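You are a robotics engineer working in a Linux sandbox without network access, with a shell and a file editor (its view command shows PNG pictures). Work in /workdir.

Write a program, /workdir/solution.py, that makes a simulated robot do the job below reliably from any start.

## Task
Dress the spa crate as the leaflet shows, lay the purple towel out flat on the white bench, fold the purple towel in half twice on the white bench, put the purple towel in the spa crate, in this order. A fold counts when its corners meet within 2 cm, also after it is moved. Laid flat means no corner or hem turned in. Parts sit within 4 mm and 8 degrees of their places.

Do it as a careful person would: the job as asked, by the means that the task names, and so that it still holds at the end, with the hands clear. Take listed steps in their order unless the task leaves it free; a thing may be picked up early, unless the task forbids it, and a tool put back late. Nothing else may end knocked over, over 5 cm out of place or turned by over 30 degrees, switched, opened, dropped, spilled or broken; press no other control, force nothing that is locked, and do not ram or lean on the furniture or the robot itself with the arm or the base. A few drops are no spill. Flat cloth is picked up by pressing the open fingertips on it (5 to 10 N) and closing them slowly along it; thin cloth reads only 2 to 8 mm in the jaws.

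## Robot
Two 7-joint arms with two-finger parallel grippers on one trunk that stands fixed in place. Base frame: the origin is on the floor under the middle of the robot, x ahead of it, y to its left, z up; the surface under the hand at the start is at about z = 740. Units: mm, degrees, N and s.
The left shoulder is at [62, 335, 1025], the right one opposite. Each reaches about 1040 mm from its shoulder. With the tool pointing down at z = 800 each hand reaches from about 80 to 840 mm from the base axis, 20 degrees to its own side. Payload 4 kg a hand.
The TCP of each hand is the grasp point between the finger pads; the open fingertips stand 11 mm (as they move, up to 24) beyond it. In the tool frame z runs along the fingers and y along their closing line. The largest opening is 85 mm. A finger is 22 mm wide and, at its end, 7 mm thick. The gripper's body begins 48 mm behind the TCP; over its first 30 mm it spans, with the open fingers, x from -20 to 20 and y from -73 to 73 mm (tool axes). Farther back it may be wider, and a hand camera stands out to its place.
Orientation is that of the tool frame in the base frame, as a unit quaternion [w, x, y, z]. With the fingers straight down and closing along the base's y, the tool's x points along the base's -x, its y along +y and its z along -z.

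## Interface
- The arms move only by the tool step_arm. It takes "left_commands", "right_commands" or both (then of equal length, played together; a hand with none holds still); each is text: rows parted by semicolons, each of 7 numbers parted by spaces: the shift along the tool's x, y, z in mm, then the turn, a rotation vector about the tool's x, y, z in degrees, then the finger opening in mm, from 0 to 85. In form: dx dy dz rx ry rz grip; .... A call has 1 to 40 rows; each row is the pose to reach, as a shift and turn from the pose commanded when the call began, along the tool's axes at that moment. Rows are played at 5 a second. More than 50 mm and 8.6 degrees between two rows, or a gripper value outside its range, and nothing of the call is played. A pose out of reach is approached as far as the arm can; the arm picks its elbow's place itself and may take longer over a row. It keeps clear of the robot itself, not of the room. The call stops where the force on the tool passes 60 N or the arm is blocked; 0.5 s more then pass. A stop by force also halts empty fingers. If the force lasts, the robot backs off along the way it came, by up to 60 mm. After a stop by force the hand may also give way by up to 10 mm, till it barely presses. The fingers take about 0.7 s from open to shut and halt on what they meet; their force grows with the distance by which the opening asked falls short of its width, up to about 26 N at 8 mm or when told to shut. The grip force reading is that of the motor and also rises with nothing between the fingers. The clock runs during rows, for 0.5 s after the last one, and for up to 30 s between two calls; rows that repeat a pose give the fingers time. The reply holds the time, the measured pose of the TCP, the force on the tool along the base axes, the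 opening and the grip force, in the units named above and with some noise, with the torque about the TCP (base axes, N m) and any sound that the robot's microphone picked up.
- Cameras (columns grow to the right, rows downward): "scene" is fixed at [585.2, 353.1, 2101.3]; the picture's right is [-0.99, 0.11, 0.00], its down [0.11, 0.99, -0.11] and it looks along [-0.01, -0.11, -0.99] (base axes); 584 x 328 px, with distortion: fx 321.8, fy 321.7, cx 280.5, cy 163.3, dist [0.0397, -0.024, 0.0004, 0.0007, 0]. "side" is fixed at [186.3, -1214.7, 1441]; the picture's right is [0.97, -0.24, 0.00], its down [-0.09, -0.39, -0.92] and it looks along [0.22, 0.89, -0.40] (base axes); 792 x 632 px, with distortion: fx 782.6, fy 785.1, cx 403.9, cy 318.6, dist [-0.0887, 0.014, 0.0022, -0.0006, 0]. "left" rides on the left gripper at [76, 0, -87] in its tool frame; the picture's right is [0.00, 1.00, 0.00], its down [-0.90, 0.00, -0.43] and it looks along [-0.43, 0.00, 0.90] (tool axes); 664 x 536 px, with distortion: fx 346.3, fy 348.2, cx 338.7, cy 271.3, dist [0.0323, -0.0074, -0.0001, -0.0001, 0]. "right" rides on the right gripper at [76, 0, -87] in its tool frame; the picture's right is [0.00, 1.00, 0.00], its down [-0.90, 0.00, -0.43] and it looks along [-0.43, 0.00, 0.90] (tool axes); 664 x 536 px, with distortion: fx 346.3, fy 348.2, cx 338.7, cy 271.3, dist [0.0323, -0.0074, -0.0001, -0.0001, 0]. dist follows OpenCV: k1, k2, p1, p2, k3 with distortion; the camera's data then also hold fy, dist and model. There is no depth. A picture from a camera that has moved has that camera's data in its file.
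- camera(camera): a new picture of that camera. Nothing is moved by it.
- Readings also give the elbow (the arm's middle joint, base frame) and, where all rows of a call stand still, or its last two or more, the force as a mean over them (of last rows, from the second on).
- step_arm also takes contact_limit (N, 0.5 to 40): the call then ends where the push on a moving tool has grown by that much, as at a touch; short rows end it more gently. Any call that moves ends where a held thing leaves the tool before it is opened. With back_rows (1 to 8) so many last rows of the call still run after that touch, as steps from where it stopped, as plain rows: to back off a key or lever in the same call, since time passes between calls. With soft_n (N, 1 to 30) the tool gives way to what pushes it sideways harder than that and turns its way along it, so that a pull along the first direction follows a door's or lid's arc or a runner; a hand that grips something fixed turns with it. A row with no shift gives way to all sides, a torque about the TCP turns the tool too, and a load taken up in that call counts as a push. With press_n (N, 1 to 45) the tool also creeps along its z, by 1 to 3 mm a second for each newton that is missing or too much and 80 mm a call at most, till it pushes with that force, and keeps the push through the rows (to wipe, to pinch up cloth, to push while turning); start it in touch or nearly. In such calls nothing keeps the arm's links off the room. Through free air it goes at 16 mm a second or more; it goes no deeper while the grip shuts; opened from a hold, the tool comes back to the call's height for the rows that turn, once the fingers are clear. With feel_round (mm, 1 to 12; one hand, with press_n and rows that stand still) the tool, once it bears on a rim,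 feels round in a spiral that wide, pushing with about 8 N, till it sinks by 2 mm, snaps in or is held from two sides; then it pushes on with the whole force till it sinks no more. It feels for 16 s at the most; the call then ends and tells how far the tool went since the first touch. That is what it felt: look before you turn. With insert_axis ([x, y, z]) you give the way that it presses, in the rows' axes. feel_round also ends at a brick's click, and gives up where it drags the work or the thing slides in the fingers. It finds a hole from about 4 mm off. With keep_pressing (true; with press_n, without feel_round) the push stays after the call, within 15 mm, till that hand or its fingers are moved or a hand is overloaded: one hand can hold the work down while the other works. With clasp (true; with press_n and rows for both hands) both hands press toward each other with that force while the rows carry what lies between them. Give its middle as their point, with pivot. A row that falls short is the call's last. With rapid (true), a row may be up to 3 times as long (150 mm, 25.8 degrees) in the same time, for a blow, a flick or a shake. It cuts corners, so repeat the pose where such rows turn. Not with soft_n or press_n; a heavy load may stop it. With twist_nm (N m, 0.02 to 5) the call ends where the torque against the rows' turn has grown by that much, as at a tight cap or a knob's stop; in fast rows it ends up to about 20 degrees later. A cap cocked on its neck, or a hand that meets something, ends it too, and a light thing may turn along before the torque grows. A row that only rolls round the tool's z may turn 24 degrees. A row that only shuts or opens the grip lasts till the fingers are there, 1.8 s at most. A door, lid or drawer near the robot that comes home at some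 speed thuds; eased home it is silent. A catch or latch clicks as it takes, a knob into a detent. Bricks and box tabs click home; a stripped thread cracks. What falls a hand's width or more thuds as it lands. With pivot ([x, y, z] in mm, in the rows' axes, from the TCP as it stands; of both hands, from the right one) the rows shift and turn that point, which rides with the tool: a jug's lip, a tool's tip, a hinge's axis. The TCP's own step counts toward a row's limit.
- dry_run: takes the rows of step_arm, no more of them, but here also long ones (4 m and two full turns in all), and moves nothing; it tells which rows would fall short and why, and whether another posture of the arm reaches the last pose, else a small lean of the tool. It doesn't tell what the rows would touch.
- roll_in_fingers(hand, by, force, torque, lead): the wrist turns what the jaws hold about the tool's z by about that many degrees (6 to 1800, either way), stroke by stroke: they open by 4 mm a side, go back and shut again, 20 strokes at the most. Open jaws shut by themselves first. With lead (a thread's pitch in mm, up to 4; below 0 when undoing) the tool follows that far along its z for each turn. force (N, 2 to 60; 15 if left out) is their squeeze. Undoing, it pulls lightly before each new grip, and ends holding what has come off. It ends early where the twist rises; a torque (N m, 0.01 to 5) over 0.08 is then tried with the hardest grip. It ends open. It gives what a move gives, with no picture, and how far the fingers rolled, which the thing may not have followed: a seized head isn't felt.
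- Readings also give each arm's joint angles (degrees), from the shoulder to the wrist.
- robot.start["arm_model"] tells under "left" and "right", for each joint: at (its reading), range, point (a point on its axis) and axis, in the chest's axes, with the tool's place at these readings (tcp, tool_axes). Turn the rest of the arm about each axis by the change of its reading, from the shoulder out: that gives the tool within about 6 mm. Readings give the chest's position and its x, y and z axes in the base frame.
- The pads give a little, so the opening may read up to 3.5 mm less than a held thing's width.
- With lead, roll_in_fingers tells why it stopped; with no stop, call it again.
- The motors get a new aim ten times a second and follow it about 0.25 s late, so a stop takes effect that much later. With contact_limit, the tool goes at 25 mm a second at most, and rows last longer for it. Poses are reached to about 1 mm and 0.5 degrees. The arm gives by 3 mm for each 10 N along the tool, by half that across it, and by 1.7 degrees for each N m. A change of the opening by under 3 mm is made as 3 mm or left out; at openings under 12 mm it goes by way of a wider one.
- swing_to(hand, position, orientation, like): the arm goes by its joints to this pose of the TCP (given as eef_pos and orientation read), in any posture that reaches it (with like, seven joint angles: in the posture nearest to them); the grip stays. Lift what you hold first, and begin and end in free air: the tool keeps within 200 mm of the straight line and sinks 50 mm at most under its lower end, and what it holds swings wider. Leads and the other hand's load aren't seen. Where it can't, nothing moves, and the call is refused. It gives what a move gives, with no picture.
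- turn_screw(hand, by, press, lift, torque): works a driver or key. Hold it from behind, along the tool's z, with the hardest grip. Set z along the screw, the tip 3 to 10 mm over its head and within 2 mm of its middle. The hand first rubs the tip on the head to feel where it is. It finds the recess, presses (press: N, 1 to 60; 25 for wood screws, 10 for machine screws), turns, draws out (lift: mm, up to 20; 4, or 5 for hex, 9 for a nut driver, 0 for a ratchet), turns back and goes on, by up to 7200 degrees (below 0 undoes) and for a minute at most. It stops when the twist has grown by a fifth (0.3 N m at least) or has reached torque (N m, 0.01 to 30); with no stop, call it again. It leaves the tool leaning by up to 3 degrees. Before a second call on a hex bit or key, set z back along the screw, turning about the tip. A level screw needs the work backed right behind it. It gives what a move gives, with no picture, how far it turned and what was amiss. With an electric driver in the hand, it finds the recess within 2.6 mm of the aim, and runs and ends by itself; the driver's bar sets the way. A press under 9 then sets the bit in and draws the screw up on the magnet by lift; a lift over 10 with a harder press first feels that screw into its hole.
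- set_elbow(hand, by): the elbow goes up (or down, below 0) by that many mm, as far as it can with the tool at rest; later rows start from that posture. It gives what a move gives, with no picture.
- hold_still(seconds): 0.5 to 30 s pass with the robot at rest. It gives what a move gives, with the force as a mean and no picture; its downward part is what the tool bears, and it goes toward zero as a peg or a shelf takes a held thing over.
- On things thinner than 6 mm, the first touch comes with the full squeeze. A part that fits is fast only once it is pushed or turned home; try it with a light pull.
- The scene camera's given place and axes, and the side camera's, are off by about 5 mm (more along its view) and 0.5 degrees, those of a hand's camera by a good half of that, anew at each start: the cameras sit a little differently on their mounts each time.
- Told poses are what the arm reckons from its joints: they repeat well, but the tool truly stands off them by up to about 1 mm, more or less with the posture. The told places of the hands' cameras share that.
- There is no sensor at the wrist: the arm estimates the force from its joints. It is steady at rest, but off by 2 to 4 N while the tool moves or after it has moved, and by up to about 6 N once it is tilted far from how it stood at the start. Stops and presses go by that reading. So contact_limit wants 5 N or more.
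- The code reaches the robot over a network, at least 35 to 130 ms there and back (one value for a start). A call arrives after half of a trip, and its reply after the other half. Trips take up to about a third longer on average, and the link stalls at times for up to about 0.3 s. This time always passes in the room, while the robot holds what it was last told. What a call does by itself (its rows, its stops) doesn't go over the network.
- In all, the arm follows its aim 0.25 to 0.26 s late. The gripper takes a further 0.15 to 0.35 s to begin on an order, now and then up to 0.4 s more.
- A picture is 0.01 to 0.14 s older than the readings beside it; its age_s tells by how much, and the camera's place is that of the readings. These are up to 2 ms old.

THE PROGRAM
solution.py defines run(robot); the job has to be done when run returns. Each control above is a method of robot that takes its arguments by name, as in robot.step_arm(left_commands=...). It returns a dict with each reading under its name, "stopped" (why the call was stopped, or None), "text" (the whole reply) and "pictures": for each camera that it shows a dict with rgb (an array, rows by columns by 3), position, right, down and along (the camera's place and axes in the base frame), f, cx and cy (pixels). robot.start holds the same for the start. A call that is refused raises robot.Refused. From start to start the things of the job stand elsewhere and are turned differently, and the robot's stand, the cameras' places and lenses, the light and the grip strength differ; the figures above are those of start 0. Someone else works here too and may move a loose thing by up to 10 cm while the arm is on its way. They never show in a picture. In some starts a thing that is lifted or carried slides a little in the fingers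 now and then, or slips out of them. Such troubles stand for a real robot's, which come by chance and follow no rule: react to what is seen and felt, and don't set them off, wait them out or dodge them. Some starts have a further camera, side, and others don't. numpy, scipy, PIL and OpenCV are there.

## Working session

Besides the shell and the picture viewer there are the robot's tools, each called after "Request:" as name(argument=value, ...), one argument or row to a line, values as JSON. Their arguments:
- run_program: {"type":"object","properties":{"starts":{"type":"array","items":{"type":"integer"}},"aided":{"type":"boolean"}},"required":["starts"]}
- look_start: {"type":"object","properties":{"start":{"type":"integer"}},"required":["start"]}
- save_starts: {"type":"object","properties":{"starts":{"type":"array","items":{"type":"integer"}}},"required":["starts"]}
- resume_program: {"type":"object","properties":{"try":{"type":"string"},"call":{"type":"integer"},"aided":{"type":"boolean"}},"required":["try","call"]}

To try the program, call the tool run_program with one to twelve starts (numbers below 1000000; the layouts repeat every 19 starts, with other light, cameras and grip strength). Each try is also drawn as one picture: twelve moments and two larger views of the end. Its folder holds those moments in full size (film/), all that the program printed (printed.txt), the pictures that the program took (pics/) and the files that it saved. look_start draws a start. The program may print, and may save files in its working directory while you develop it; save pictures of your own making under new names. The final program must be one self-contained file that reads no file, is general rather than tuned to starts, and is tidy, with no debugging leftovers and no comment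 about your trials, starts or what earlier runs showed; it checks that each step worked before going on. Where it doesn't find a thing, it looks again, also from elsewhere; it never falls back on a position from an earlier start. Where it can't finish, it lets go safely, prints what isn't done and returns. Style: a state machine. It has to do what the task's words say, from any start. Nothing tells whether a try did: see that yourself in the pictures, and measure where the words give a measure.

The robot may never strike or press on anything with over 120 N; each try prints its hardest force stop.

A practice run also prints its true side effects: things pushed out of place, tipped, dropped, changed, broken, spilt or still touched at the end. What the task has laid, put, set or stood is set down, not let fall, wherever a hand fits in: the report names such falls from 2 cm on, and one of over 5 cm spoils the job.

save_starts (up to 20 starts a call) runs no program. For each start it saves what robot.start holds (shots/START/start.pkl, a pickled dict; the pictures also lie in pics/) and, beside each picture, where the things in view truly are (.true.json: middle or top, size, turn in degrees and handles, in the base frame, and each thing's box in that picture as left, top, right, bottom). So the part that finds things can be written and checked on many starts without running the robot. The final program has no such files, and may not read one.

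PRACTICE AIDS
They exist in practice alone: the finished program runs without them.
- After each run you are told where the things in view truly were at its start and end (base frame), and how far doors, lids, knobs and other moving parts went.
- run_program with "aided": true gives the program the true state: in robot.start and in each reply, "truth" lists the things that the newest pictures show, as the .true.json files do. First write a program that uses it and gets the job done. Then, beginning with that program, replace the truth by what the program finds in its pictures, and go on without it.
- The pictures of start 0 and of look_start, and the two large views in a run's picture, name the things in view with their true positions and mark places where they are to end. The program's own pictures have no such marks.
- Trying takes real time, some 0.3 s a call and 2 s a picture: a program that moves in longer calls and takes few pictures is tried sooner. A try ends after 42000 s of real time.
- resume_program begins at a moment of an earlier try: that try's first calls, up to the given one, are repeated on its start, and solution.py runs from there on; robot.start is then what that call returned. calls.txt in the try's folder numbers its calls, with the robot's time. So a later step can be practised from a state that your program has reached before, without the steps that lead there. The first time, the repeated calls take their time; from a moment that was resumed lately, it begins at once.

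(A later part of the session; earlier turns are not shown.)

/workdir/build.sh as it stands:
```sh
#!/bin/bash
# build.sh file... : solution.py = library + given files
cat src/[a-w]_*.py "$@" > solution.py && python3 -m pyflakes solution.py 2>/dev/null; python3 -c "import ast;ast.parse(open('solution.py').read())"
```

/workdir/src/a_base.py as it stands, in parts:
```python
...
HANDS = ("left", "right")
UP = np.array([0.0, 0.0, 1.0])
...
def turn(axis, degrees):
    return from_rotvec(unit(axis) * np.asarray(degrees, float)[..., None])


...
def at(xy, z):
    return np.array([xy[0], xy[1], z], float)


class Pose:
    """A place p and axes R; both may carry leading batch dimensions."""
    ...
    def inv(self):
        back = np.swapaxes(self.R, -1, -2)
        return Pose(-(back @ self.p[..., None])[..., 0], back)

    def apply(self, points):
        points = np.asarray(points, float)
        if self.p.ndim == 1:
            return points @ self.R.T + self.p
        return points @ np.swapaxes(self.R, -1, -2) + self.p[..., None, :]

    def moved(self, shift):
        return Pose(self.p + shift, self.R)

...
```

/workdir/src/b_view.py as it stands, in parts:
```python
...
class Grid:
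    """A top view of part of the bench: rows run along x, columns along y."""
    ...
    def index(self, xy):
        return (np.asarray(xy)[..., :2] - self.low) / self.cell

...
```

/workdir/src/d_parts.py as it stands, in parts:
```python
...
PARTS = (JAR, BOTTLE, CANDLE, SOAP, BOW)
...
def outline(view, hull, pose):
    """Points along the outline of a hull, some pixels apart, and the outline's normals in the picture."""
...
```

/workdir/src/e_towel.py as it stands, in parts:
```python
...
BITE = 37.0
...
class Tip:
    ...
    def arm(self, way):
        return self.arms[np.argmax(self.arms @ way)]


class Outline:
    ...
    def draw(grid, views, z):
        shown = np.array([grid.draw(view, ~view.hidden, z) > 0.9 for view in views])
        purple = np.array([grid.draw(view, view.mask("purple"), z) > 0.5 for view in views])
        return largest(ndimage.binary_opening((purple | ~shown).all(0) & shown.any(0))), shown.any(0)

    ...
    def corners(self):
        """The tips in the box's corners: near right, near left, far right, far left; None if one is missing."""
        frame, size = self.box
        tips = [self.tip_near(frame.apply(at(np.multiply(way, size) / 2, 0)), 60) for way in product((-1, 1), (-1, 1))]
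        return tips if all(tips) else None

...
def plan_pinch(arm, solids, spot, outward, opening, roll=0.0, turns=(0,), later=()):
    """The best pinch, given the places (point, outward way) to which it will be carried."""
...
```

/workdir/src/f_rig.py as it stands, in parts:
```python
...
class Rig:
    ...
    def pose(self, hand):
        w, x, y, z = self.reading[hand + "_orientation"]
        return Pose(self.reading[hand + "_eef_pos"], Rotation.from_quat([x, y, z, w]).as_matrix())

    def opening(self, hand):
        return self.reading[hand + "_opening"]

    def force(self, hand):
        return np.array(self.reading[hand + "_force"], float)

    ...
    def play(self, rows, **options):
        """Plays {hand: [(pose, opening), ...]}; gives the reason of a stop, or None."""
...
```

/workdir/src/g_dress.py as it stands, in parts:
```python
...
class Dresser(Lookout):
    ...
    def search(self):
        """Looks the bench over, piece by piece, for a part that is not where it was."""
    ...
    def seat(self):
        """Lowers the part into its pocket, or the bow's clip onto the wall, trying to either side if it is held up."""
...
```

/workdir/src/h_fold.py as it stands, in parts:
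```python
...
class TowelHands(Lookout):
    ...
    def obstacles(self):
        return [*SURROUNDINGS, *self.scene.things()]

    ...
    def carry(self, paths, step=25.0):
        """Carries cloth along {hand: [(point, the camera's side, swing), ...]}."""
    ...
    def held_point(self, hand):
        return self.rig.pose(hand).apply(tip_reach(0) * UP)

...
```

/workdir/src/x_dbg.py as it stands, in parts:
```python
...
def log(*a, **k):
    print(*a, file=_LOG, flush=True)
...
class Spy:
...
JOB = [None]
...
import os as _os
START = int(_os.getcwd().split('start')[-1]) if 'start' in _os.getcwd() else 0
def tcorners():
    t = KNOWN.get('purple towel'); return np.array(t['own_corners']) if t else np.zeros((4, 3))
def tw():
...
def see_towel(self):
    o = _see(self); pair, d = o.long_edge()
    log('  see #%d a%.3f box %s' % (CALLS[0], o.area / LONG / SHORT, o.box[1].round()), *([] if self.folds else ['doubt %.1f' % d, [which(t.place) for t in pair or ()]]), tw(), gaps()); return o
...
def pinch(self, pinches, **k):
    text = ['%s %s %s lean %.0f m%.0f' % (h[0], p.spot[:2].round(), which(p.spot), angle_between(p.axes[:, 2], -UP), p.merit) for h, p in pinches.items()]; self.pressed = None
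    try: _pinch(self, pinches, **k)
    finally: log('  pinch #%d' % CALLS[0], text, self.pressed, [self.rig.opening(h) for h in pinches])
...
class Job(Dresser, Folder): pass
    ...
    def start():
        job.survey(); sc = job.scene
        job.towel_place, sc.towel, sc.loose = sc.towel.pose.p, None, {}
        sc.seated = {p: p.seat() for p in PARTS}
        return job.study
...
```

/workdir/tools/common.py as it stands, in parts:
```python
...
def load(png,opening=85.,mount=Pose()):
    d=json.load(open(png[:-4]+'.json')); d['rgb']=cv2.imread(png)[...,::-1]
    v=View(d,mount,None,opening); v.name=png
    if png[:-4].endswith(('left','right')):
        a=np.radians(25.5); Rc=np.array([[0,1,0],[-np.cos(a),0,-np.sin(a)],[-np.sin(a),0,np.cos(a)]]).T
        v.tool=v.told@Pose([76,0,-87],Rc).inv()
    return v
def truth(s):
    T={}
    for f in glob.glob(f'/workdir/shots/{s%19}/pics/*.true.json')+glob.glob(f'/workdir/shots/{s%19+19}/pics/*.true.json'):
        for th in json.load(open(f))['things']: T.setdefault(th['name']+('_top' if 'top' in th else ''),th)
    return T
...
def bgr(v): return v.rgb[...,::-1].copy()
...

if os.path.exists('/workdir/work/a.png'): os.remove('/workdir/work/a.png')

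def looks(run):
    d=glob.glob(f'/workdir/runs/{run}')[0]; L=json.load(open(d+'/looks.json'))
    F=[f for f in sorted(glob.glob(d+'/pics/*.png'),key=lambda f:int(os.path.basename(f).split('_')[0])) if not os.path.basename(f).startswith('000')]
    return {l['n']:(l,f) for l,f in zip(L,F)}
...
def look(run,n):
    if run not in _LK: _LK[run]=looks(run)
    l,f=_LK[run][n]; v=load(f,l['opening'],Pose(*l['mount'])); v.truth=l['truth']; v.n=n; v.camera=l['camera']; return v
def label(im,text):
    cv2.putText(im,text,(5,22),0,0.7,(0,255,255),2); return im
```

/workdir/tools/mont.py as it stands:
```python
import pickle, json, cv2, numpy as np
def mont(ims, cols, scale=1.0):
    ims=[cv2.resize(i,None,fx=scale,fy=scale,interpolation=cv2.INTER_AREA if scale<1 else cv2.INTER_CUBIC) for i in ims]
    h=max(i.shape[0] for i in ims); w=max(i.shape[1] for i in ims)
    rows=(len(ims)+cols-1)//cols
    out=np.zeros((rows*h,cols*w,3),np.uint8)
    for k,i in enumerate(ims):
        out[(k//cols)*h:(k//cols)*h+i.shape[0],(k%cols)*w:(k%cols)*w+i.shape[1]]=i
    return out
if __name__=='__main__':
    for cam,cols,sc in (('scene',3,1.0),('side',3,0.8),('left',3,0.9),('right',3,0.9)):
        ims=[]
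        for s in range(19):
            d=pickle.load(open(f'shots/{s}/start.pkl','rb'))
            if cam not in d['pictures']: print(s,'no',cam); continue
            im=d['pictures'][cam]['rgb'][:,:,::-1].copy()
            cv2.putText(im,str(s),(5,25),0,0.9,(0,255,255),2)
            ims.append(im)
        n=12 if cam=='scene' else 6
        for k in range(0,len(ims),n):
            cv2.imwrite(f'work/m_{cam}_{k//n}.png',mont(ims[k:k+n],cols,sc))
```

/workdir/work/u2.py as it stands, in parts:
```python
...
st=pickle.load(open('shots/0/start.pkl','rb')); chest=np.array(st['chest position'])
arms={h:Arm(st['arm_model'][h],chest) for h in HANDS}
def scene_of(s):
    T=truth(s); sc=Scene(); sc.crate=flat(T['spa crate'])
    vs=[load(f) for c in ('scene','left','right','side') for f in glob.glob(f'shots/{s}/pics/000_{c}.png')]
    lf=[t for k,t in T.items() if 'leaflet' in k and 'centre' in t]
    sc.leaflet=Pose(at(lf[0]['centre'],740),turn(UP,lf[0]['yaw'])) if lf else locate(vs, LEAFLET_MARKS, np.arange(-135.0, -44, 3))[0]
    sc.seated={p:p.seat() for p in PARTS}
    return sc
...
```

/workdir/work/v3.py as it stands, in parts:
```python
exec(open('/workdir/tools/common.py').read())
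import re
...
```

```bash
cd /workdir; SKIP='lay at|lowest|^catch|^hang|^spread' W=210 tools/lg 015 1 3 5
```

```text
== 1
{over1: 0, shear: 0, roll2: 6, bite2: 46, over2: 0, z2: 16, roll3: 20, bite3: 50, iron: 12, press: -1, z1: 9}
 see #29 a0.272 box [179 275] doubt 6.5 [c2@3, c3@126] T 485,409,5 581,363,6 748,367,8 516,456,43 open 0.28 top 56 gaps 03:56
 pinch #33 [l [705 378] c2@45 lean 0 m-2] [(12, 8.7)] [4.5]
 release #55 [(l, ([265, 649, 749]), 3.5, ([-1, 2, 4])), (r, ([263, 224, 745]), 4.5, ([-2, -1, 0]))]
 see #61 a0.593 box [245 471] doubt 0.3 [c0@3, c3@1] T 280,187,3 421,297,3 230,639,3 476,553,6 open 0.59 top 36 gaps 
 pinch #67 [l [432 550] c3@44 lean 0 m-2, r [254 223] c0@44 lean 0 m-5] [(10, 3.3), (7, 4.9)] [7.2, 6.4]
 release #71 [(l, ([239, 658, 747]), 6.7, ([0, 2, 1])), (r, ([288, 288, 747]), 6.4, ([-1, 1, 2]))]
 see #79 a1.004 box [284 421] doubt 0.4 [c1@2, c2@4] T 259,267,11 531,299,3 475,713,3 205,671,11 open 1.00 top 11 gaps 
fold_lengthwise #79 t=211 
 pinch #85 [l [240 656] c3@39 lean 5 m-2, r [292 293] c0@42 lean 0 m-2] [(8, 2.8), (6, 3.7)] [6.1, 7.2]
 release #86 [(l, ([443, 684, 749]), 3.2, ([ 0, -1, 2])), (r, ([492, 316, 751]), 7.2, ([-4, 2, 3]))]
 see #92 a0.525 box [151 432] T 525,299,9 534,300,3 510,712,3 491,700,16 open 0.53 top 20 gaps 01:9 23:22
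fold_across #92 t=244 
 pinch #96 [l [473 337] c0@65 lean 6 m-0] [(3, 0.8)] [8.3]
 release #99 [(l, ([464, 581, 759]), 8.8, ([-1, -1, 5]))]
 see #104 a0.277 box [156 213] T 509,642,14 517,637,20 516,644,3 498,633,9 open 0.28 top 42 gaps 01:9 02:7 03:14 12:7 13:19 23:21
stow #104 t=269 
 pinch #110 [l [448 583] c3@71 lean 22 m-4] [(5, 0.7)] [15.7]
 release #113 [(l, ([440, 106, 759]), 13.1, ([ 2, 2, 13]))]
check_stowed #114 t=303 
 see #118 a0.277 box [155 213] T 394,174,17 400,184,22 390,176,8 399,160,14 open 0.27 top 45 gaps 01:12 02:4 03:15 12:13 13:24 23:18
END T 394,174,17 400,184,22 390,176,8 399,160,14 open 0.27 top 45 gaps 01:12 02:4 03:15 12:13 13:24 23:18
== 3
{over1: 0, shear: 0, roll2: 6, bite2: 46, over2: 0, z2: 16, roll3: 12, bite3: 50, iron: 0, press: -1, z1: 9}
 see #31 a0.285 box [177 263] doubt 6.9 [c2@1, c0@29] T 519,386,5 604,336,4 734,266,3 549,428,60 open 0.29 top 60 gaps 03:52
 pinch #35 [l [715 306] c2@44 lean 15 m-6] [(5, 2.6)] [4.8]
 LOST at [catch, check_hold] [4.5, 0.0]
 release #54 [(r, ([556, 440, 901]), 0.0, ([-0, -0, -0]))]
 release #59 [(l, ([330, 440, 758]), 4.5, ([-2, -0, 0]))]
 see #64 a0.271 box [165 324] doubt 5.8 [c2@19, c0@97] T 511,473,3 575,386,5 312,434,41 427,536,6 open 0.28 top 64 gaps 
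 mismatch #66 0.11
 pinch #68 [l [338 428] c2@27 lean 25 m-7] [(16, 6.0)] [5.1]
 release #85 [(l, ([250, 646, 751]), 5.1, ([ 1, -0, 7])), (r, ([248, 214, 745]), 2.9, ([1, 0, 0]))]
 see #91 a0.491 box [220 472] doubt 2.2 [c0@46, c2@8] T 258,198,3 297,307,3 194,664,6 423,543,8 open 0.49 top 32 gaps 
 pinch #97 [l [228 653] c2@35 lean 10 m-5, r [269 254] c0@57 lean 0 m-4] [(10, 3.1), (8, 4.5)] [6.7, 4.8]
 release #102 [(l, ([334, 667, 747]), 2.9, ([-1, 1, 5])), (r, ([333, 291, 747]), 4.8, ([1, 1, 0]))]
 see #108 a0.504 box [240 454] doubt 2.0 [c0@2, c3@1] T 309,236,3 354,322,3 325,691,8 549,539,9 open 0.51 top 32 gaps 
 pinch #114 [l [507 545] c3@43 lean 0 m-2, r [318 278] c0@43 lean 0 m-4] [(8, 4.0), (6, 3.3)] [4.5, 7.7]
 release #118 [(l, ([334, 657, 746]), 3.5, ([-1, 0, 2])), (r, ([334, 302, 751]), 6.4, ([4, 2, 7]))]
 see #124 a0.867 box [279 413] doubt 0.7 [c1@1, c2@1] T 303,284,4 521,275,3 567,688,4 291,669,4 open 0.87 top 28 gaps 
 pinch #130 [l [531 666] c2@42 lean 0 m-4, r [490 305] c1@43 lean 20 m-9] [(6, 4.4), (4, 3.5)] [4.5, 5.6]
 release #134 [(l, ([334, 666, 745]), 4.5, ([-2, 0, 3])), (r, ([335, 293, 748]), 6.1, ([3, 2, 4]))]
 see #143 a0.996 box [281 420] doubt 0.3 [c0@2, c3@3] T 577,270,3 302,272,9 300,682,7 572,687,4 open 0.98 top 11 gaps 
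fold_lengthwise #143 t=345 
 pinch #149 [l [337 661] c2@43 lean 0 m-1, r [339 291] c1@42 lean 0 m-2] [(10, 3.8), (5, 3.5)] [5.1, 4.0]
 release #150 [(l, ([536, 660, 747]), 5.6, ([-1, -0, 4])), (r, ([543, 290, 754]), 4.0, ([-3, 2, 2]))]
 see #156 a0.527 box [159 429] T 609,276,3 586,283,32 575,674,14 605,682,4 open 0.52 top 32 gaps 01:24 23:31
fold_across #156 t=377 
 pinch #160 [l [552 315] c1@47 lean 6 m-9] [(3, 1.7)] [8.3]
 release #163 [(l, ([549, 565, 759]), 8.3, ([-4, -3, 5]))]
 see #168 a0.278 box [154 216] T 598,611,21 584,621,13 581,608,9 609,617,4 open 0.28 top 42 gaps 01:17 02:17 03:13 12:13 13:25 23:29
stow #168 t=400 
 pinch #174 [l [534 568] c2@62 lean 12 m-4] [(5, 1.3)] [14.1]
 release #177 [(l, ([593, 99, 760]), 10.9, ([ 1, 1, 11]))]
END T 556,170,24 555,156,17 562,148,15 550,169,9 open 0.27 top 47 gaps 01:14 02:23 03:6 12:11 13:14 23:24
== 5
{over1: 0, shear: 0, roll2: 6, bite2: 46, over2: 0, z2: 16, roll3: 4, bite3: 50, iron: 12, press: -1, z1: 9}
 see #30 a0.276 box [163 237] doubt 6.9 [c0@17, c2@1] T 434,364,5 543,347,6 653,344,6 454,388,69 open 0.27 top 69 gaps 03:31
 pinch #34 [l [623 374] c2@43 lean 0 m-1] [(10, 6.0)] [6.0]
 release #51 [(l, ([363, 714, 750]), 5.6, ([ 1, -1, 8])), (r, ([305, 247, 746]), 2.4, ([-1, 2, 1]))]
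 see #57 a0.599 box [248 488] doubt 1.4 [c1@2, c2@9] T 261,246,12 513,357,4 327,723,22 515,546,6 open 0.60 top 27 gaps 
 pinch #63 [l [364 690] c2@50 lean 0 m-4, r [470 364] c1@44 lean 30 m-18] [(6, 3.0), (4, 4.6)] [8.0, 6.4]
 release #68 [(l, ([243, 646, 748]), 7.6, ([-1, -2, 1])), (r, ([286, 299, 750]), 6.4, ([2, 1, 5]))]
 #72 step_arm row 3 (left hand): the arm was blocked (fo [leant] [the left forearm leant on something, up to 23 N] (l, [201.7, 645.1, 892.9], [-0.3, -1.9, 0.2], 84.8)
 see #78 a0.950 box [282 419] doubt 0.7 [c0@1, c3@1] T 525,309,3 257,280,15 175,662,1 425,712,7 open 0.95 top 15 gaps 
 pinch #84 [l [398 678] c3@44 lean 0 m-3, r [486 325] c0@43 lean 30 m-12] [(8, 3.8), (2, 3.1)] [3.6, 4.3]
 release #88 [(l, ([241, 658, 746]), 2.8, ([ 2, -2, 1])), (r, ([287, 287, 750]), 4.3, ([2, 0, 5]))]
 see #96 a1.007 box [282 422] doubt 0.3 [c1@1, c2@1] T 249,266,5 524,285,3 492,702,6 222,672,12 open 1.00 top 12 gaps 
fold_lengthwise #96 t=227 
 pinch #102 [l [256 655] c3@39 lean 5 m-2, r [285 288] c0@42 lean 0 m-2] [(8, 3.1), (5, 4.1)] [3.2, 3.6]
 release #103 [(l, ([458, 671, 747]), 2.8, ([-0, -1, 2])), (r, ([486, 303, 751]), 3.6, ([1, 2, 4]))]
 see #109 a0.546 box [158 433] T 506,283,10 546,290,3 507,701,4 492,693,15 open 0.54 top 24 gaps 01:41 23:17
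fold_across #109 t=259 
 pinch #113 [l [484 327] c0@49 lean 6 m-7] [(3, 1.2)] [8.4]
 release #116 [(l, ([465, 590, 757]), 8.0, ([ 0, -2, 1]))]
 see #121 a0.285 box [156 220] T 478,645,25 520,632,11 513,647,4 498,639,9 open 0.28 top 48 gaps 01:44 02:35 03:21 12:17 13:23 23:17
stow #121 t=283 
 pinch #127 [l [447 583] c0@69 lean 6 m-4] [(11, 4.9)] [13.2]
 release #130 [(l, ([521, 28, 757]), 9.9, ([-1, 2, 10]))]
check_stowed #131 t=318 
 see #135 a0.271 box [168 212] T 498,-32,22 456,-24,9 420,112,22 481,-27,8 open 0.27 top 40 gaps 01:43 03:18 13:25
END T 498,-32,22 456,-24,9 420,112,22 481,-27,8 open 0.27 top 40 gaps 01:43 03:18 13:25
```

```bash
cd /workdir; SKIP='lay at|^catch|^hang|^spread|^\{' W=170 tools/lg 015 0 2 10 | sed -E 's/ open [0-9.]+ top [0-9]+//; s/, \(\[[-0-9, ]+\]\)\)/)/g'
```

```text
== 0
 see #29 a0.277 box [166 244] doubt 7.3 [c3@35, c2@3] T 469,380,5 573,347,5 685,324,6 488,408,54 gaps 03:34
 pinch #33 [l [661 363] c2@46 lean 0 m-1] [(9, 6.3)] [3.1]
 lowest #39 [525 429 928] err [1 9 1]
 lowest #44 [564 409 890] err [ 5 -10 12]
 LOST at [catch, check_hold] [2.9, 0.0]
 release #47 [(r, ([571, 421, 916]), 0.0)]
 release #52 [(l, ([330, 438, 757]), 2.9)]
 see #57 a0.305 box [202 262] doubt 7.0 [c2@1, c1@90] T 540,348,5 534,549,10 307,449,12 501,413,17 gaps 03:76
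 mismatch #59 0.15
 pinch #61 [l [339 478] c2@43 lean 25 m-7] [(11, 3.8)] [2.9]
 lowest #67 [524 363 898] err [-24 -17 32]
 lowest #72 [586 432 859] err [-2 1 7]
 release #78 [(l, ([264, 743, 750]), 1.9), (r, ([265, 286, 743]), 4.8)]
 see #84 a0.606 box [237 502] doubt 1.3 [c1@1, c2@3] T 239,254,23 442,392,4 238,746,8 468,601,5 gaps 
 pinch #90 [l [277 725] c2@44 lean 25 m-24, r [399 392] c1@43 lean 30 m-22] [(9, 2.5), (4, 3.9)] [10.8, 5.3]
 release #95 [(l, ([534, 742, 753]), 5.3), (r, ([443, 385, 750]), 4.3)]
 #98 step_arm [out of reach] [] (r, [403.3, 386.3, 985.8], [0.1, 2.1, -0.9], 48.5)
 #99 step_arm [out of reach] [] (r, [402.8, 386.9, 986.6], [0.1, 1.4, -1.0], 48.5)
 #100 swing_to right
 see #105 a0.423 box [195 488] doubt 2.0 [c1@32, c2@2] T 630,305,3 467,383,13 509,782,7 614,532,6 gaps 
 pinch #111 [l [536 733] c2@56 lean 5 m-9, r [478 392] c1@14 lean 30 m-14] [(8, 3.9), (3, 2.9)] [7.7, 9.6]
 release #116 [(l, ([530, 739, 750]), 7.2), (r, ([446, 392, 749]), 8.4)]
 see #122 a0.434 box [218 489] doubt 1.9 [c1@7, c2@1] T 664,323,11 420,400,19 514,786,5 578,534,20 gaps 
 pinch #126 [l [640 355] c0@40 lean 0 m-1] [(11, 6.0)] [4.3]
 lowest #132 [478 450 921] err [ 88 -135 92]
 lowest #138 [455 520 794] err [ 6 -2 10]
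 lowest #143 [590 456 885] err [ 183 427 -246]
 LOST at [catch] [4.1, 85.2]
 release #147 [(l, ([329, 439, 758]), 3.6)]
 see #152 a0.348 box [165 339] doubt 4.8 [c0@3, c3@123] T 324,426,9 440,441,3 521,490,3 586,387,3 gaps 
 pinch #156 [l [351 462] c0@45 lean 15 m-5] [(10, 3.4)] [4.1]
 #158 step_arm row 16 (left hand): the held thing left th [left the tool] [] (l, [527.0, 442.1, 1127.8], [-1.8, -0.8, 0.2], 0.0)
 LOST at [hang, check_hold] [0.0, 85.2]
 release #158 [(l, ([ 532, 446, 1105]), 0.0)]
 see #163 a0.240 box [150 223] doubt 7.9 [c1@50, c3@49] T 543,382,13 465,474,3 522,490,3 586,386,3 gaps 03:43 12:59
 pinch #167 [l [474 445] c1@30 lean 5 m-3] [(12, 5.7)] [5.3]
 lowest #173 [552 367 938] err [-152 285 -306]
 LOST at [catch] [4.8, 85.2]
END T 508,449,495 548,389,620 448,353,251 552,366,198 gaps 
== 2
 #4 swing_to left
 #5 swing_to right
 see #30 a0.270 box [159 249] doubt 6.9 [c2@4, c0@29] T 516,322,6 622,302,4 748,299,7 550,383,52 gaps 03:70
 pinch #34 [l [546 353] c3@30 lean 0 m-2] [(12, 5.9)] [7.6]
 lowest #40 [ 445 408 1024] err [-3 5 3]
 lowest #45 [558 413 893] err [-0 -6 10]
 release #51 [(l, ([249, 641, 750]), 7.2), (r, ([251, 305, 748]), 3.6)]
 see #57 a0.575 box [261 421] doubt 1.1 [c2@4, c1@2] T 268,618,10 447,640,5 255,287,3 409,470,3 gaps 
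 pinch #63 [l [404 642] c1@43 lean 0 m-5, r [226 323] c2@46 lean 0 m-6] [(10, 3.9), (6, 3.9)] [4.3, 7.6]
 release #67 [(l, ([304, 726, 751]), 4.0), (r, ([305, 348, 750]), 6.8)]
 #69 step_arm [out of reach] [] (r, [277.7, 344.5, 913.7], [0.3, -0.2, -0.9], 47.9)
 #70 step_arm [out of reach] [] (r, [277.6, 344.6, 913.6], [0.4, -0.2, -0.9], 47.9)
 #71 swing_to right
 see #78 a0.641 box [276 456] doubt 0.3 [c2@4, c1@2] T 535,740,3 263,742,9 255,334,11 225,550,5 gaps 
 pinch #84 [l [301 722] c1@43 lean 0 m-11, r [294 348] c2@42 lean 10 m-7] [(9, 3.2), (5, 2.9)] [5.8, 3.2]
 release #88 [(l, ([306, 725, 750]), 3.2), (r, ([305, 348, 749]), 2.9)]
 see #94 a0.995 box [284 420] doubt 0.5 [c3@0, c0@2] T 549,744,5 277,744,8 265,335,5 539,328,3 gaps 
fold_lengthwise #94 t=249 
 pinch #100 [l [315 721] c1@44 lean 5 m-9, r [303 357] c2@44 lean 10 m-5] [(7, 2.8), (6, 4.0)] [4.0, 4.0]
 release #101 [(l, ([511, 724, 749]), 4.0), (r, ([505, 353, 753]), 4.0)]
 see #108 a0.514 box [144 434] T 578,740,4 560,739,14 541,329,14 540,329,3 gaps 01:18 23:1
fold_across #108 t=283 
 pinch #112 [l [489 372] c3@67 lean 12 m-3] [(6, 1.1)] [7.2]
 release #115 [(l, ([520, 630, 760]), 7.6)]
 see #121 a0.268 box [146 219] T 577,668,3 560,668,9 575,681,11 577,671,17 gaps 01:17 02:13 03:3 12:20 13:17 23:10
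stow #121 t=308 
 pinch #127 [l [501 630] c1@70 lean 4 m-1] [(11, 5.3)] [11.9]
 LOST at [stow, pinch, pinch, check_hold] [11.9, 48.2]
 release #127 [(l, ([504, 637, 750]), 11.9)]
 see #132 a0.267 box [147 218] T 576,656,3 558,658,8 575,669,9 578,661,16 gaps 01:18 02:13 03:5 12:20 13:20 23:9
stow #132 t=332 
 pinch #138 [l [502 618] c1@69 lean 4 m-1] [(13, 4.9)] [11.2]
 LOST at [stow, pinch, pinch, check_hold] [11.2, 48.2]
 release #138 [(l, ([505, 624, 750]), 11.2)]
 see #143 a0.263 box [147 217] T 577,643,3 549,644,9 569,656,6 575,648,14 gaps 01:28 02:15 03:5 12:23 13:26 23:10
stow #143 t=354 
 pinch #149 [l [499 602] c1@65 lean 4 m-1] [(11, 5.0)] [10.1]
 LOST at [stow, pinch, pinch, check_hold] [10.1, 48.2]
 release #149 [(l, ([501, 610, 750]), 10.1)]
 see #154 a0.263 box [147 216] T 575,629,3 546,629,9 566,642,5 573,633,13 gaps 01:29 02:16 03:4 12:24 13:27 23:11
stow #154 t=378 
 pinch #160 [l [501 586] c1@62 lean 4 m-1] [(10, 5.3)] [11.2]
 LOST at [stow, pinch, pinch, check_hold] [11.2, 48.2]
 release #160 [(l, ([504, 593, 750]), 11.2)]
 see #165 a0.266 box [147 218] T 573,618,3 548,618,8 567,630,6 575,621,13 gaps 01:25 02:13 03:4 12:22 13:27 23:12
stow #165 t=399 
 pinch #171 [l [502 575] c1@63 lean 4 m-1] [(11, 5.3)] [10.4]
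 LOST at [stow, pinch, pinch, check_hold] [10.4, 48.2]
 release #171 [(l, ([505, 583, 750]), 10.4)]
 see #176 a0.267 box [147 218] T 571,602,3 545,601,8 565,614,4 575,606,12 gaps 01:26 02:13 03:6 12:24 13:30 23:13
END T 571,602,3 545,601,8 565,614,4 575,606,12 gaps 01:26 02:13 03:6 12:24 13:30 23:13
== 10
 see #30 a0.266 box [167 238] doubt 6.8 [c0@6, c2@2] T 528,359,6 640,362,5 761,372,6 538,406,39 gaps 03:48
 pinch #34 [l [728 397] c2@42 lean 5 m-2] [(5, 3.5)] [4.3]
 lowest #40 [561 364 906] err [ -7 -16 40]
 lowest #45 [575 417 852] err [-10 22 -7]
 lowest #50 [572 418 897] err [ 0 12 -12]
 release #56 [(l, ([333, 662, 749]), 3.7), (r, ([277, 198, 745]), 2.5)]
 see #62 a0.585 box [236 486] doubt 1.4 [c0@4, c3@2] T 238,195,11 483,305,3 315,669,17 506,485,6 gaps 
 pinch #68 [l [466 494] c3@41 lean 0 m-1, r [237 235] c0@40 lean 0 m-3] [(8, 3.9), (9, 4.9)] [3.1, 8.1]
 release #73 [(l, ([264, 635, 748]), 3.1), (r, ([264, 268, 750]), 6.5)]
 see #79 a0.490 box [223 496] doubt 1.7 [c0@3, c3@3] T 247,242,12 342,469,14 505,657,12 236,638,7 gaps 
 pinch #85 [l [278 622] c3@45 lean 10 m-3, r [220 275] c0@43 lean 0 m-2] [(9, 3.0), (6, 2.3)] [5.6, 5.9]
 release #90 [(l, ([263, 634, 748]), 5.3), (r, ([263, 269, 747]), 4.3)]
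 see #96 a0.491 box [227 502] doubt 2.0 [c0@2, c3@3] T 247,249,11 350,468,14 496,681,18 229,646,7 gaps 
 pinch #100 [l [249 294] c0@45 lean 25 m-11] [(11, 4.0)] [5.6]
 lowest #106 [474 381 940] err [ 4 7 -8]
 lowest #111 [564 415 902] err [ 1 7 -5]
 release #117 [(l, ([248, 644, 751]), 4.3), (r, ([249, 217, 746]), 6.5)]
 see #124 a0.605 box [228 507] doubt 1.2 [c2@5, c1@1] T 284,709,9 481,523,3 218,206,8 438,347,8 gaps 
 pinch #130 [l [438 531] c1@44 lean 0 m-1, r [222 265] c2@59 lean 0 m-3] [(10, 3.8), (10, 3.7)] [5.9, 4.3]
 release #135 [(l, ([264, 626, 747]), 4.3), (r, ([264, 277, 748]), 4.3)]
 see #141 a0.491 box [262 414] doubt 2.1 [c2@15, c1@13] T 500,645,3 254,637,29 242,266,3 344,422,17 gaps 
 pinch #147 [l [282 623] c1@31 lean 10 m-3, r [268 282] c2@31 lean 0 m-4] [(10, 2.7), (9, 5.7)] [13.9, 7.8]
 release #151 [(l, ([263, 629, 747]), 13.6), (r, ([263, 275, 749]), 8.1)]
 see #157 a0.629 box [261 481] doubt 1.6 [c2@23, c1@2] T 501,649,3 224,632,9 283,245,20 189,426,3 gaps 
 mismatch #159 0.31
 pinch #159 [l [258 277] c2@41 lean 25 m-7] None [52.4]
 LOST at [hang, pinch, pinch] [52.4, 48.0]
 see #163 a0.628 box [260 479] doubt 1.6 [c2@16, c1@2] T 501,649,3 224,632,9 283,245,20 189,426,3 gaps 
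 pinch #168 [l [473 619] c0@41 lean 0 m-2] [(8, 3.7)] [4.3]
 lowest #174 [595 358 906] err [-1 -1 -0]
 lowest #179 [557 424 890] err [ 11 -28 20]
 lowest #184 [569 437 871] err [-3 -3 3]
 release #190 [(l, ([250, 659, 750]), 2.8), (r, ([250, 203, 746]), 2.8)]
END T 221,638,32 433,524,3 255,185,3 471,351,8 gaps 
```

```bash
cd /workdir; cat > tools/tv.py <<'EOF'
#!/usr/bin/env python3
"""tv.py cols cell run:n,n ... : top views of the last look at or before n, cropped round the towel, with true corners"""
exec(open('/workdir/tools/common.py').read())
cell=float(sys.argv[2]); ims=[]; H=int(os.environ.get('H',260)); Wd=int(os.environ.get('WD',520))
for a in sys.argv[3:]:
    run,ns=a.split(':'); L=looks(run)
    for n in ns.split(','):
        n=max(k for k in L if k<=int(n)); v=look(run,n); k=np.array(v.truth['purple towel']['own_corners']); c=np.array(v.truth['purple towel']['centre'])
        G=Grid(c[:2]-[H/2,Wd/2],c[:2]+[H/2,Wd/2],cell)
        im=np.dstack([G.draw(v,v.rgb[...,j],747.) for j in (2,1,0)]); im=np.ascontiguousarray(np.clip(im*1.35,0,255).astype(np.uint8))
        for j,p in enumerate(k):
            q=tuple(int(round(x)) for x in G.index(p)[::-1]); cv2.circle(im,q,2,(0,255,255),-1); cv2.putText(im,str(j),(q[0]+3,q[1]+12),0,0.45,(0,120,0),1)
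        cv2.putText(im,'%s #%d'%(run.split('start')[1],n),(3,14),0,0.5,(0,0,0),1); ims.append(im)
cv2.imwrite('/workdir/work/a.png',mont(ims,int(sys.argv[1]),1))
EOF
python3 tools/tv.py 3 1.1 015_start1:92,104,118 015_start3:156,168,179 015_start5:109,121,135 015_start2:108,121,132
```

```text
(no output)
```

View /workdir/work/a.png

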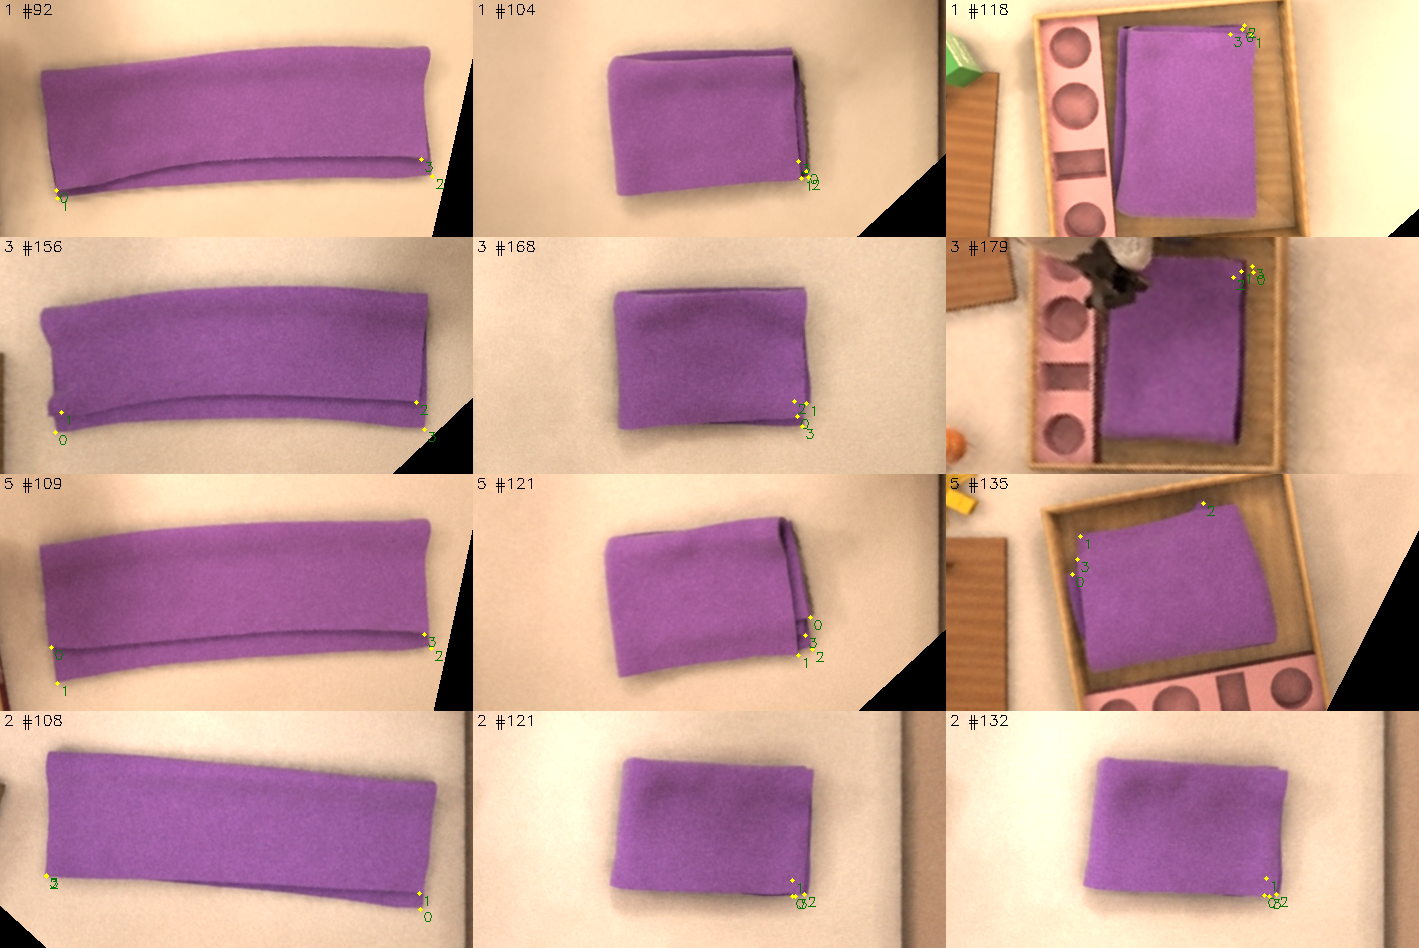

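```bash
cd /workdir; cat > tools/res.py <<'EOF'
#!/usr/bin/env python3
"""res.py run start... : state for resumed programs -> work/state.py"""
exec(open('/workdir/work/u2.py').read().split("if __name__")[0])
S={}
for s in map(int,sys.argv[2:]):
    run='%s_start%d'%(sys.argv[1],s); L=json.load(open('runs/%s/looks.json'%run)); st=pickle.load(open('shots/%d/start.pkl'%(s%38),'rb'))
    m={l['camera']:l['mount'] for l in L if l['camera'] in HANDS}; T={}
    for l in L: T.update(l['truth'])
    sc=scene_of(s); c=T['spa crate']
    S[s]=dict(model=json.loads(json.dumps(st['arm_model'],default=lambda a:a.tolist())),chest=list(map(float,st['chest position'])),mount=m,crate=(c['centre'],c['yaw']),leaflet=(sc.leaflet.p.tolist(),float(sc.leaflet.yaw)))
open('work/state.py','w').write('STATES = %r\n'%S+'''
def resume(robot, place=(400, 480)):
    s = STATES[START]; robot.start = dict(robot.start, arm_model=s['model']); robot.start.setdefault('chest position', s['chest'])
    job = Job(Spy(robot)); sc = job.scene; JOB[0] = job
    job.rig.mount = {h: Pose(*m) for h, m in s['mount'].items()}
    sc.crate, sc.leaflet = (Pose(at(p, 740), turn(UP, y)) for p, y in (s['crate'], s['leaflet']))
    sc.seated = {p: p.seat() for p in PARTS}; job.towel_place = at(place, 740)
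    return job
''')
EOF
python3 tools/res.py 015 0 1 2 3 5 10; grep -n -E '^ *(7[0-9]|80)\b' runs/015_start1/calls.txt | cut -c1-100
python3 - <<'EOF'
p='/workdir/src/x_dbg.py'; s=open(p).read()
s=s.replace("""START = int(_os.getcwd().split('start')[-1]) if 'start' in _os.getcwd() else 0""","""import re as _re
_m = _re.search(r'(\\d+)_start(\\d+)', _os.getcwd()); RUN, START = (int(_m.group(1)), int(_m.group(2))) if _m else (0, 1)""")
open(p,'w').write(s)
EOF
cat > exp.py <<'EOF'
def fold1(job, stations, rel, swing=10):
    rig, (frame, _), tips = job.rig, job.outline.box, job.outline.corners()
    ahead, left = frame.R.T[:2]; k0 = tcorners()
    def show(tag):
        rig.look('left'); k = frame.inv().apply(tcorners()); log('  ', tag, ' '.join('%d,%d,%d' % tuple(c) for c in k), [(frame.inv().apply(job.held_point(h)).round(), rig.opening(h), round(rig.force(h)[2])) for h in HANDS])
    near, far, pinches, goals = dict(zip(HANDS, tips[1::-1])), dict(zip(HANDS, tips[:1:-1])), {}, {}
    for hand, side in zip(HANDS, (1, -1)):
        spot = near[hand].place + 24 * near[hand].arm(-side * left) + BITE * near[hand].arm(ahead)
        goals[hand] = far[hand].place + 24 * far[hand].arm(-side * left) + BITE * far[hand].arm(-ahead)
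        pinches[hand] = plan_pinch(rig.arms[hand], job.obstacles(), spot, -ahead, BITE + 11, later=[(goals[hand], -ahead)])
    show('flat'); job.pinch(pinches); show('pinched')
    for part in stations:
        job.carry({hand: [(pinch.spot + share * (goals[hand] - pinch.spot) + height * UP, pinch.side, -sw * ahead) for share, height, sw in part] for hand, pinch in pinches.items()}, 18); show(part[-1])
    rig.look('right')
    for g in rel:
        rig.play({h: [(rig.pose(h), g)] * 3 for h in HANDS}); show(g)
    rig.play({h: [(rig.pose(h).moved(z * UP + min(z, 20) * ahead), g) for z in (5, 10, 20, 35, 55, 80)] for h in HANDS}); show('up')
def run(robot):
    log(_os.getcwd(), sorted(robot.start), _time.ctime())
    job = resume(robot); job.see_towel()
    fold1(job, [[(0.04, 25, 0), (0.5, 100, 0)], [(0.75, 75, 5), (0.95, 38, 10)], [(1, 17, 10)]], (16, 48))
    log(_time.ctime())
EOF
./build.sh src/x_dbg.py work/state.py exp.py
```

```text
70:70 189.7 s hold_still
71:71 194.4 s step_arm
72:72 198.2 s step_arm
73:73 204.1 s step_arm
74:74 206.6 s step_arm
75:75 206.7 s camera
76:76 208.5 s step_arm
77:77 208.6 s camera
78:78 210.7 s step_arm
79:79 210.8 s camera
80:80 214.3 s step_arm
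```

Request:
resume_program(
  try="015_start1",
  call=79,
  aided=true,
)

```text
start 1: the program ran to its end; ended at 242 s after 25 calls; force stops 0; side effects: none; picture: runs/016_start1/film.png
truly, at the start (base frame, mm): spa crate middle [498.0, 94.0, 758.0], turned 95.0 degrees; citrus lotion bottle middle [818.0, -87.0, 795.0], turned 10.0 degrees; bath salts jar middle [661.0, -314.0, 774.0], turned -65.0 degrees; guest soap middle [423.0, -134.0, 779.0], turned 36.0 degrees; red votive candle middle [723.0, -12.0, 765.0], turned 146.0 degrees; yellow clip bow middle [450.0, -218.0, 761.0], turned -7.0 degrees; purple towel middle [600.0, 444.0, 760.0], its own corners [[485.0, 409.0, 745.0], [581.0, 363.0, 746.0], [748.0, 367.0, 748.0], [516.0, 456.0, 783.0]], 28% lying open; white bench top [588.0, 190.0, 740.0], turned -90.0 degrees; spa crate top [496.0, 124.0, 745.0], turned 95.0 degrees; tulle frill middle [339.0, -638.0, 971.0]; tulle frill middle [337.0, -670.0, 975.0]; lilac gift bag back handle middle [545.0, -727.0, 1002.0], turned -91.0 degrees; lilac gift bag front handle middle [510.0, -736.0, 997.0], turned -89.0 degrees; fern gift bag back handle middle [317.0, -650.0, 1009.0], turned -90.0 degrees; peony gift bag back handle middle [472.0, -755.0, 1022.0], turned -92.0 degrees; bottle cap middle [442.0, -730.0, 914.0], turned -80.0 degrees
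truly, at the end (base frame, mm): spa crate middle [498.0, 94.0, 758.0], turned 95.0 degrees; citrus lotion bottle middle [818.0, -87.0, 795.0], turned 10.0 degrees; bath salts jar middle [661.0, -314.0, 774.0], turned -65.0 degrees; guest soap middle [423.0, -134.0, 779.0], turned 36.0 degrees; red votive candle middle [723.0, -12.0, 765.0], turned 146.0 degrees; yellow clip bow middle [450.0, -218.0, 761.0], turned -7.0 degrees; purple towel middle [437.0, 497.0, 746.0], its own corners [[532.0, 304.0, 749.0], [531.0, 299.0, 743.0], [472.0, 712.0, 743.0], [466.0, 709.0, 749.0]], 52% lying open; white bench top [588.0, 190.0, 740.0], turned -90.0 degrees; spa crate top [496.0, 124.0, 745.0], turned 95.0 degrees; spa crate leaflet middle [881.0, 249.0, 873.0], turned -89.0 degrees
```

```bash
cd /workdir; W=250 tools/lg 016 1; python3 - <<'EOF'
exec(open('/workdir/tools/common.py').read())
run='016_start1'; L=looks(run); ns=sorted(L)[-8:]; print(ns)
ims=[label(np.clip(bgr(look(run,n))[130:430,140:540]*1.4,0,255).astype(np.uint8),'#%d'%n) for n in ns]
cv2.imwrite('work/a.png',mont(ims,4,0.9))
EOF
```

```text
== 1
/workdir/runs/016_start1 [arm_model, chest axes, chest position, left_eef_pos, left_elbow, left_force, left_gripper_force, left_joint angles, left_moment, left_opening, left_orientation, pictures, right_eef_pos, right_elbow, right_force, right_grippe
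 see #4 a1.004 box [284 421] doubt 0.4 [c1@2, c2@3] T 259,267,11 531,299,3 475,713,3 205,671,11 open 1.00 top 11 gaps 
 flat -138,-204,11 135,-209,3 136,208,3 -136,203,11 [(([ 19, 20, 399]), 85.1, 1), (([ -40, -858, 337]), 48.0, 0)]
 pinch #11 [l [240 655] c3@38 lean 5 m-2, r [291 293] c0@41 lean 0 m-2] [(9, 3.1), (6, 3.8)] [6.4, 7.2]
 pinched -103,-195,20 135,-209,3 134,208,3 -107,203,21 [(([-107, 184, 4]), 6.4, 14), (([-106, -182, 4]), 7.2, 6)]
 (0.5, 100, 0) 1,-201,111 135,-209,3 134,208,3 -1,198,119 [(([ -1, 183, 96]), 3.2, -1), (([ -1, -186, 97]), 7.2, 0)]
 (0.95, 38, 10) 90,-204,53 135,-209,3 134,208,3 90,199,64 [(([ 89, 185, 40]), 3.2, 1), (([ 88, -185, 43]), 7.2, 1)]
 (1, 17, 10) 100,-203,31 135,-209,3 133,207,3 102,196,46 [(([ 98, 185, 21]), 3.2, 0), (([ 98, -185, 22]), 7.2, 0)]
 16 102,-198,35 135,-209,3 133,207,3 107,198,42 [(([ 98, 185, 21]), 16.0, -1), (([ 98, -185, 22]), 16.0, 0)]
 48 119,-197,43 135,-209,3 133,207,3 120,201,31 [(([ 98, 185, 21]), 48.0, -1), (([ 98, -185, 22]), 48.0, 0)]
 up 137,-204,9 135,-209,3 133,207,3 127,205,9 [(([119, 185, 100]), 48.0, 0), (([ 118, -185, 102]), 48.0, -2)]
Thu Dec 31 03:50:54 2026
[12, 14, 16, 18, 19, 21, 23, 25]
```

View /workdir/work/a.png

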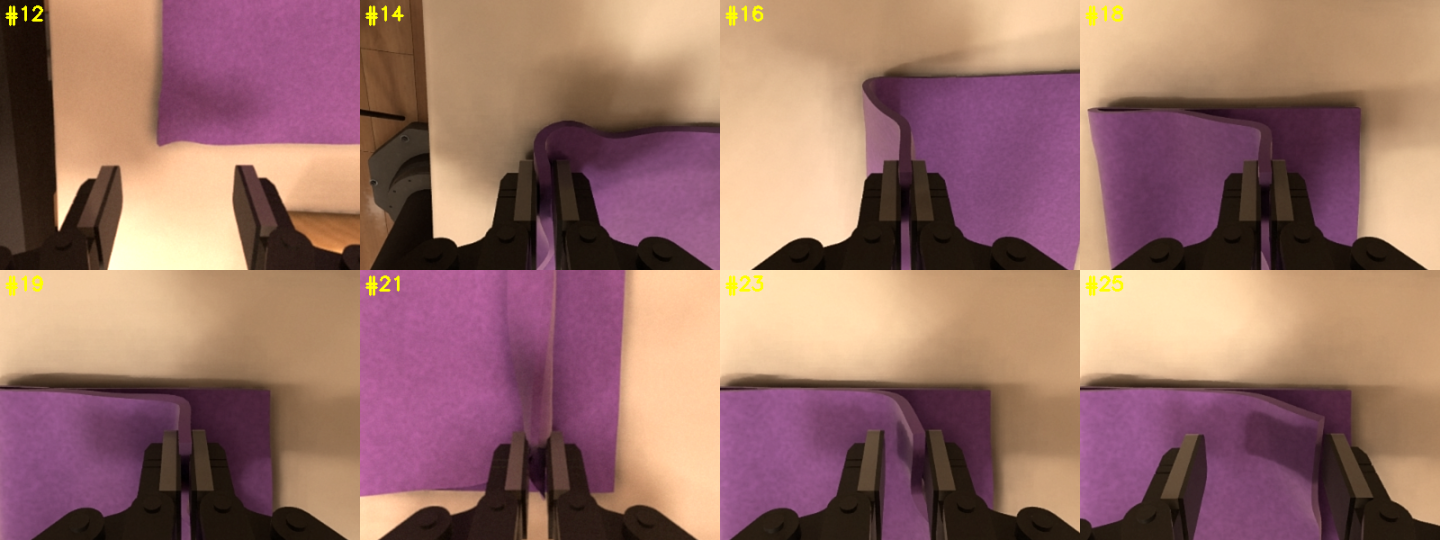

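```bash
cd /workdir; sed -i "s/if not os.path.basename(f).startswith('000')\]/if not os.path.basename(f).startswith('000')][-len(L):]/" tools/common.py; H=400 WD=560 python3 tools/tv.py 5 1.9 015_start10:62,79,124,141,157 015_start3:91,108,124 015_start0:84,105 015_start2:57,78 015_start1:61 015_start5:57,78
```

```text
(no output)
```

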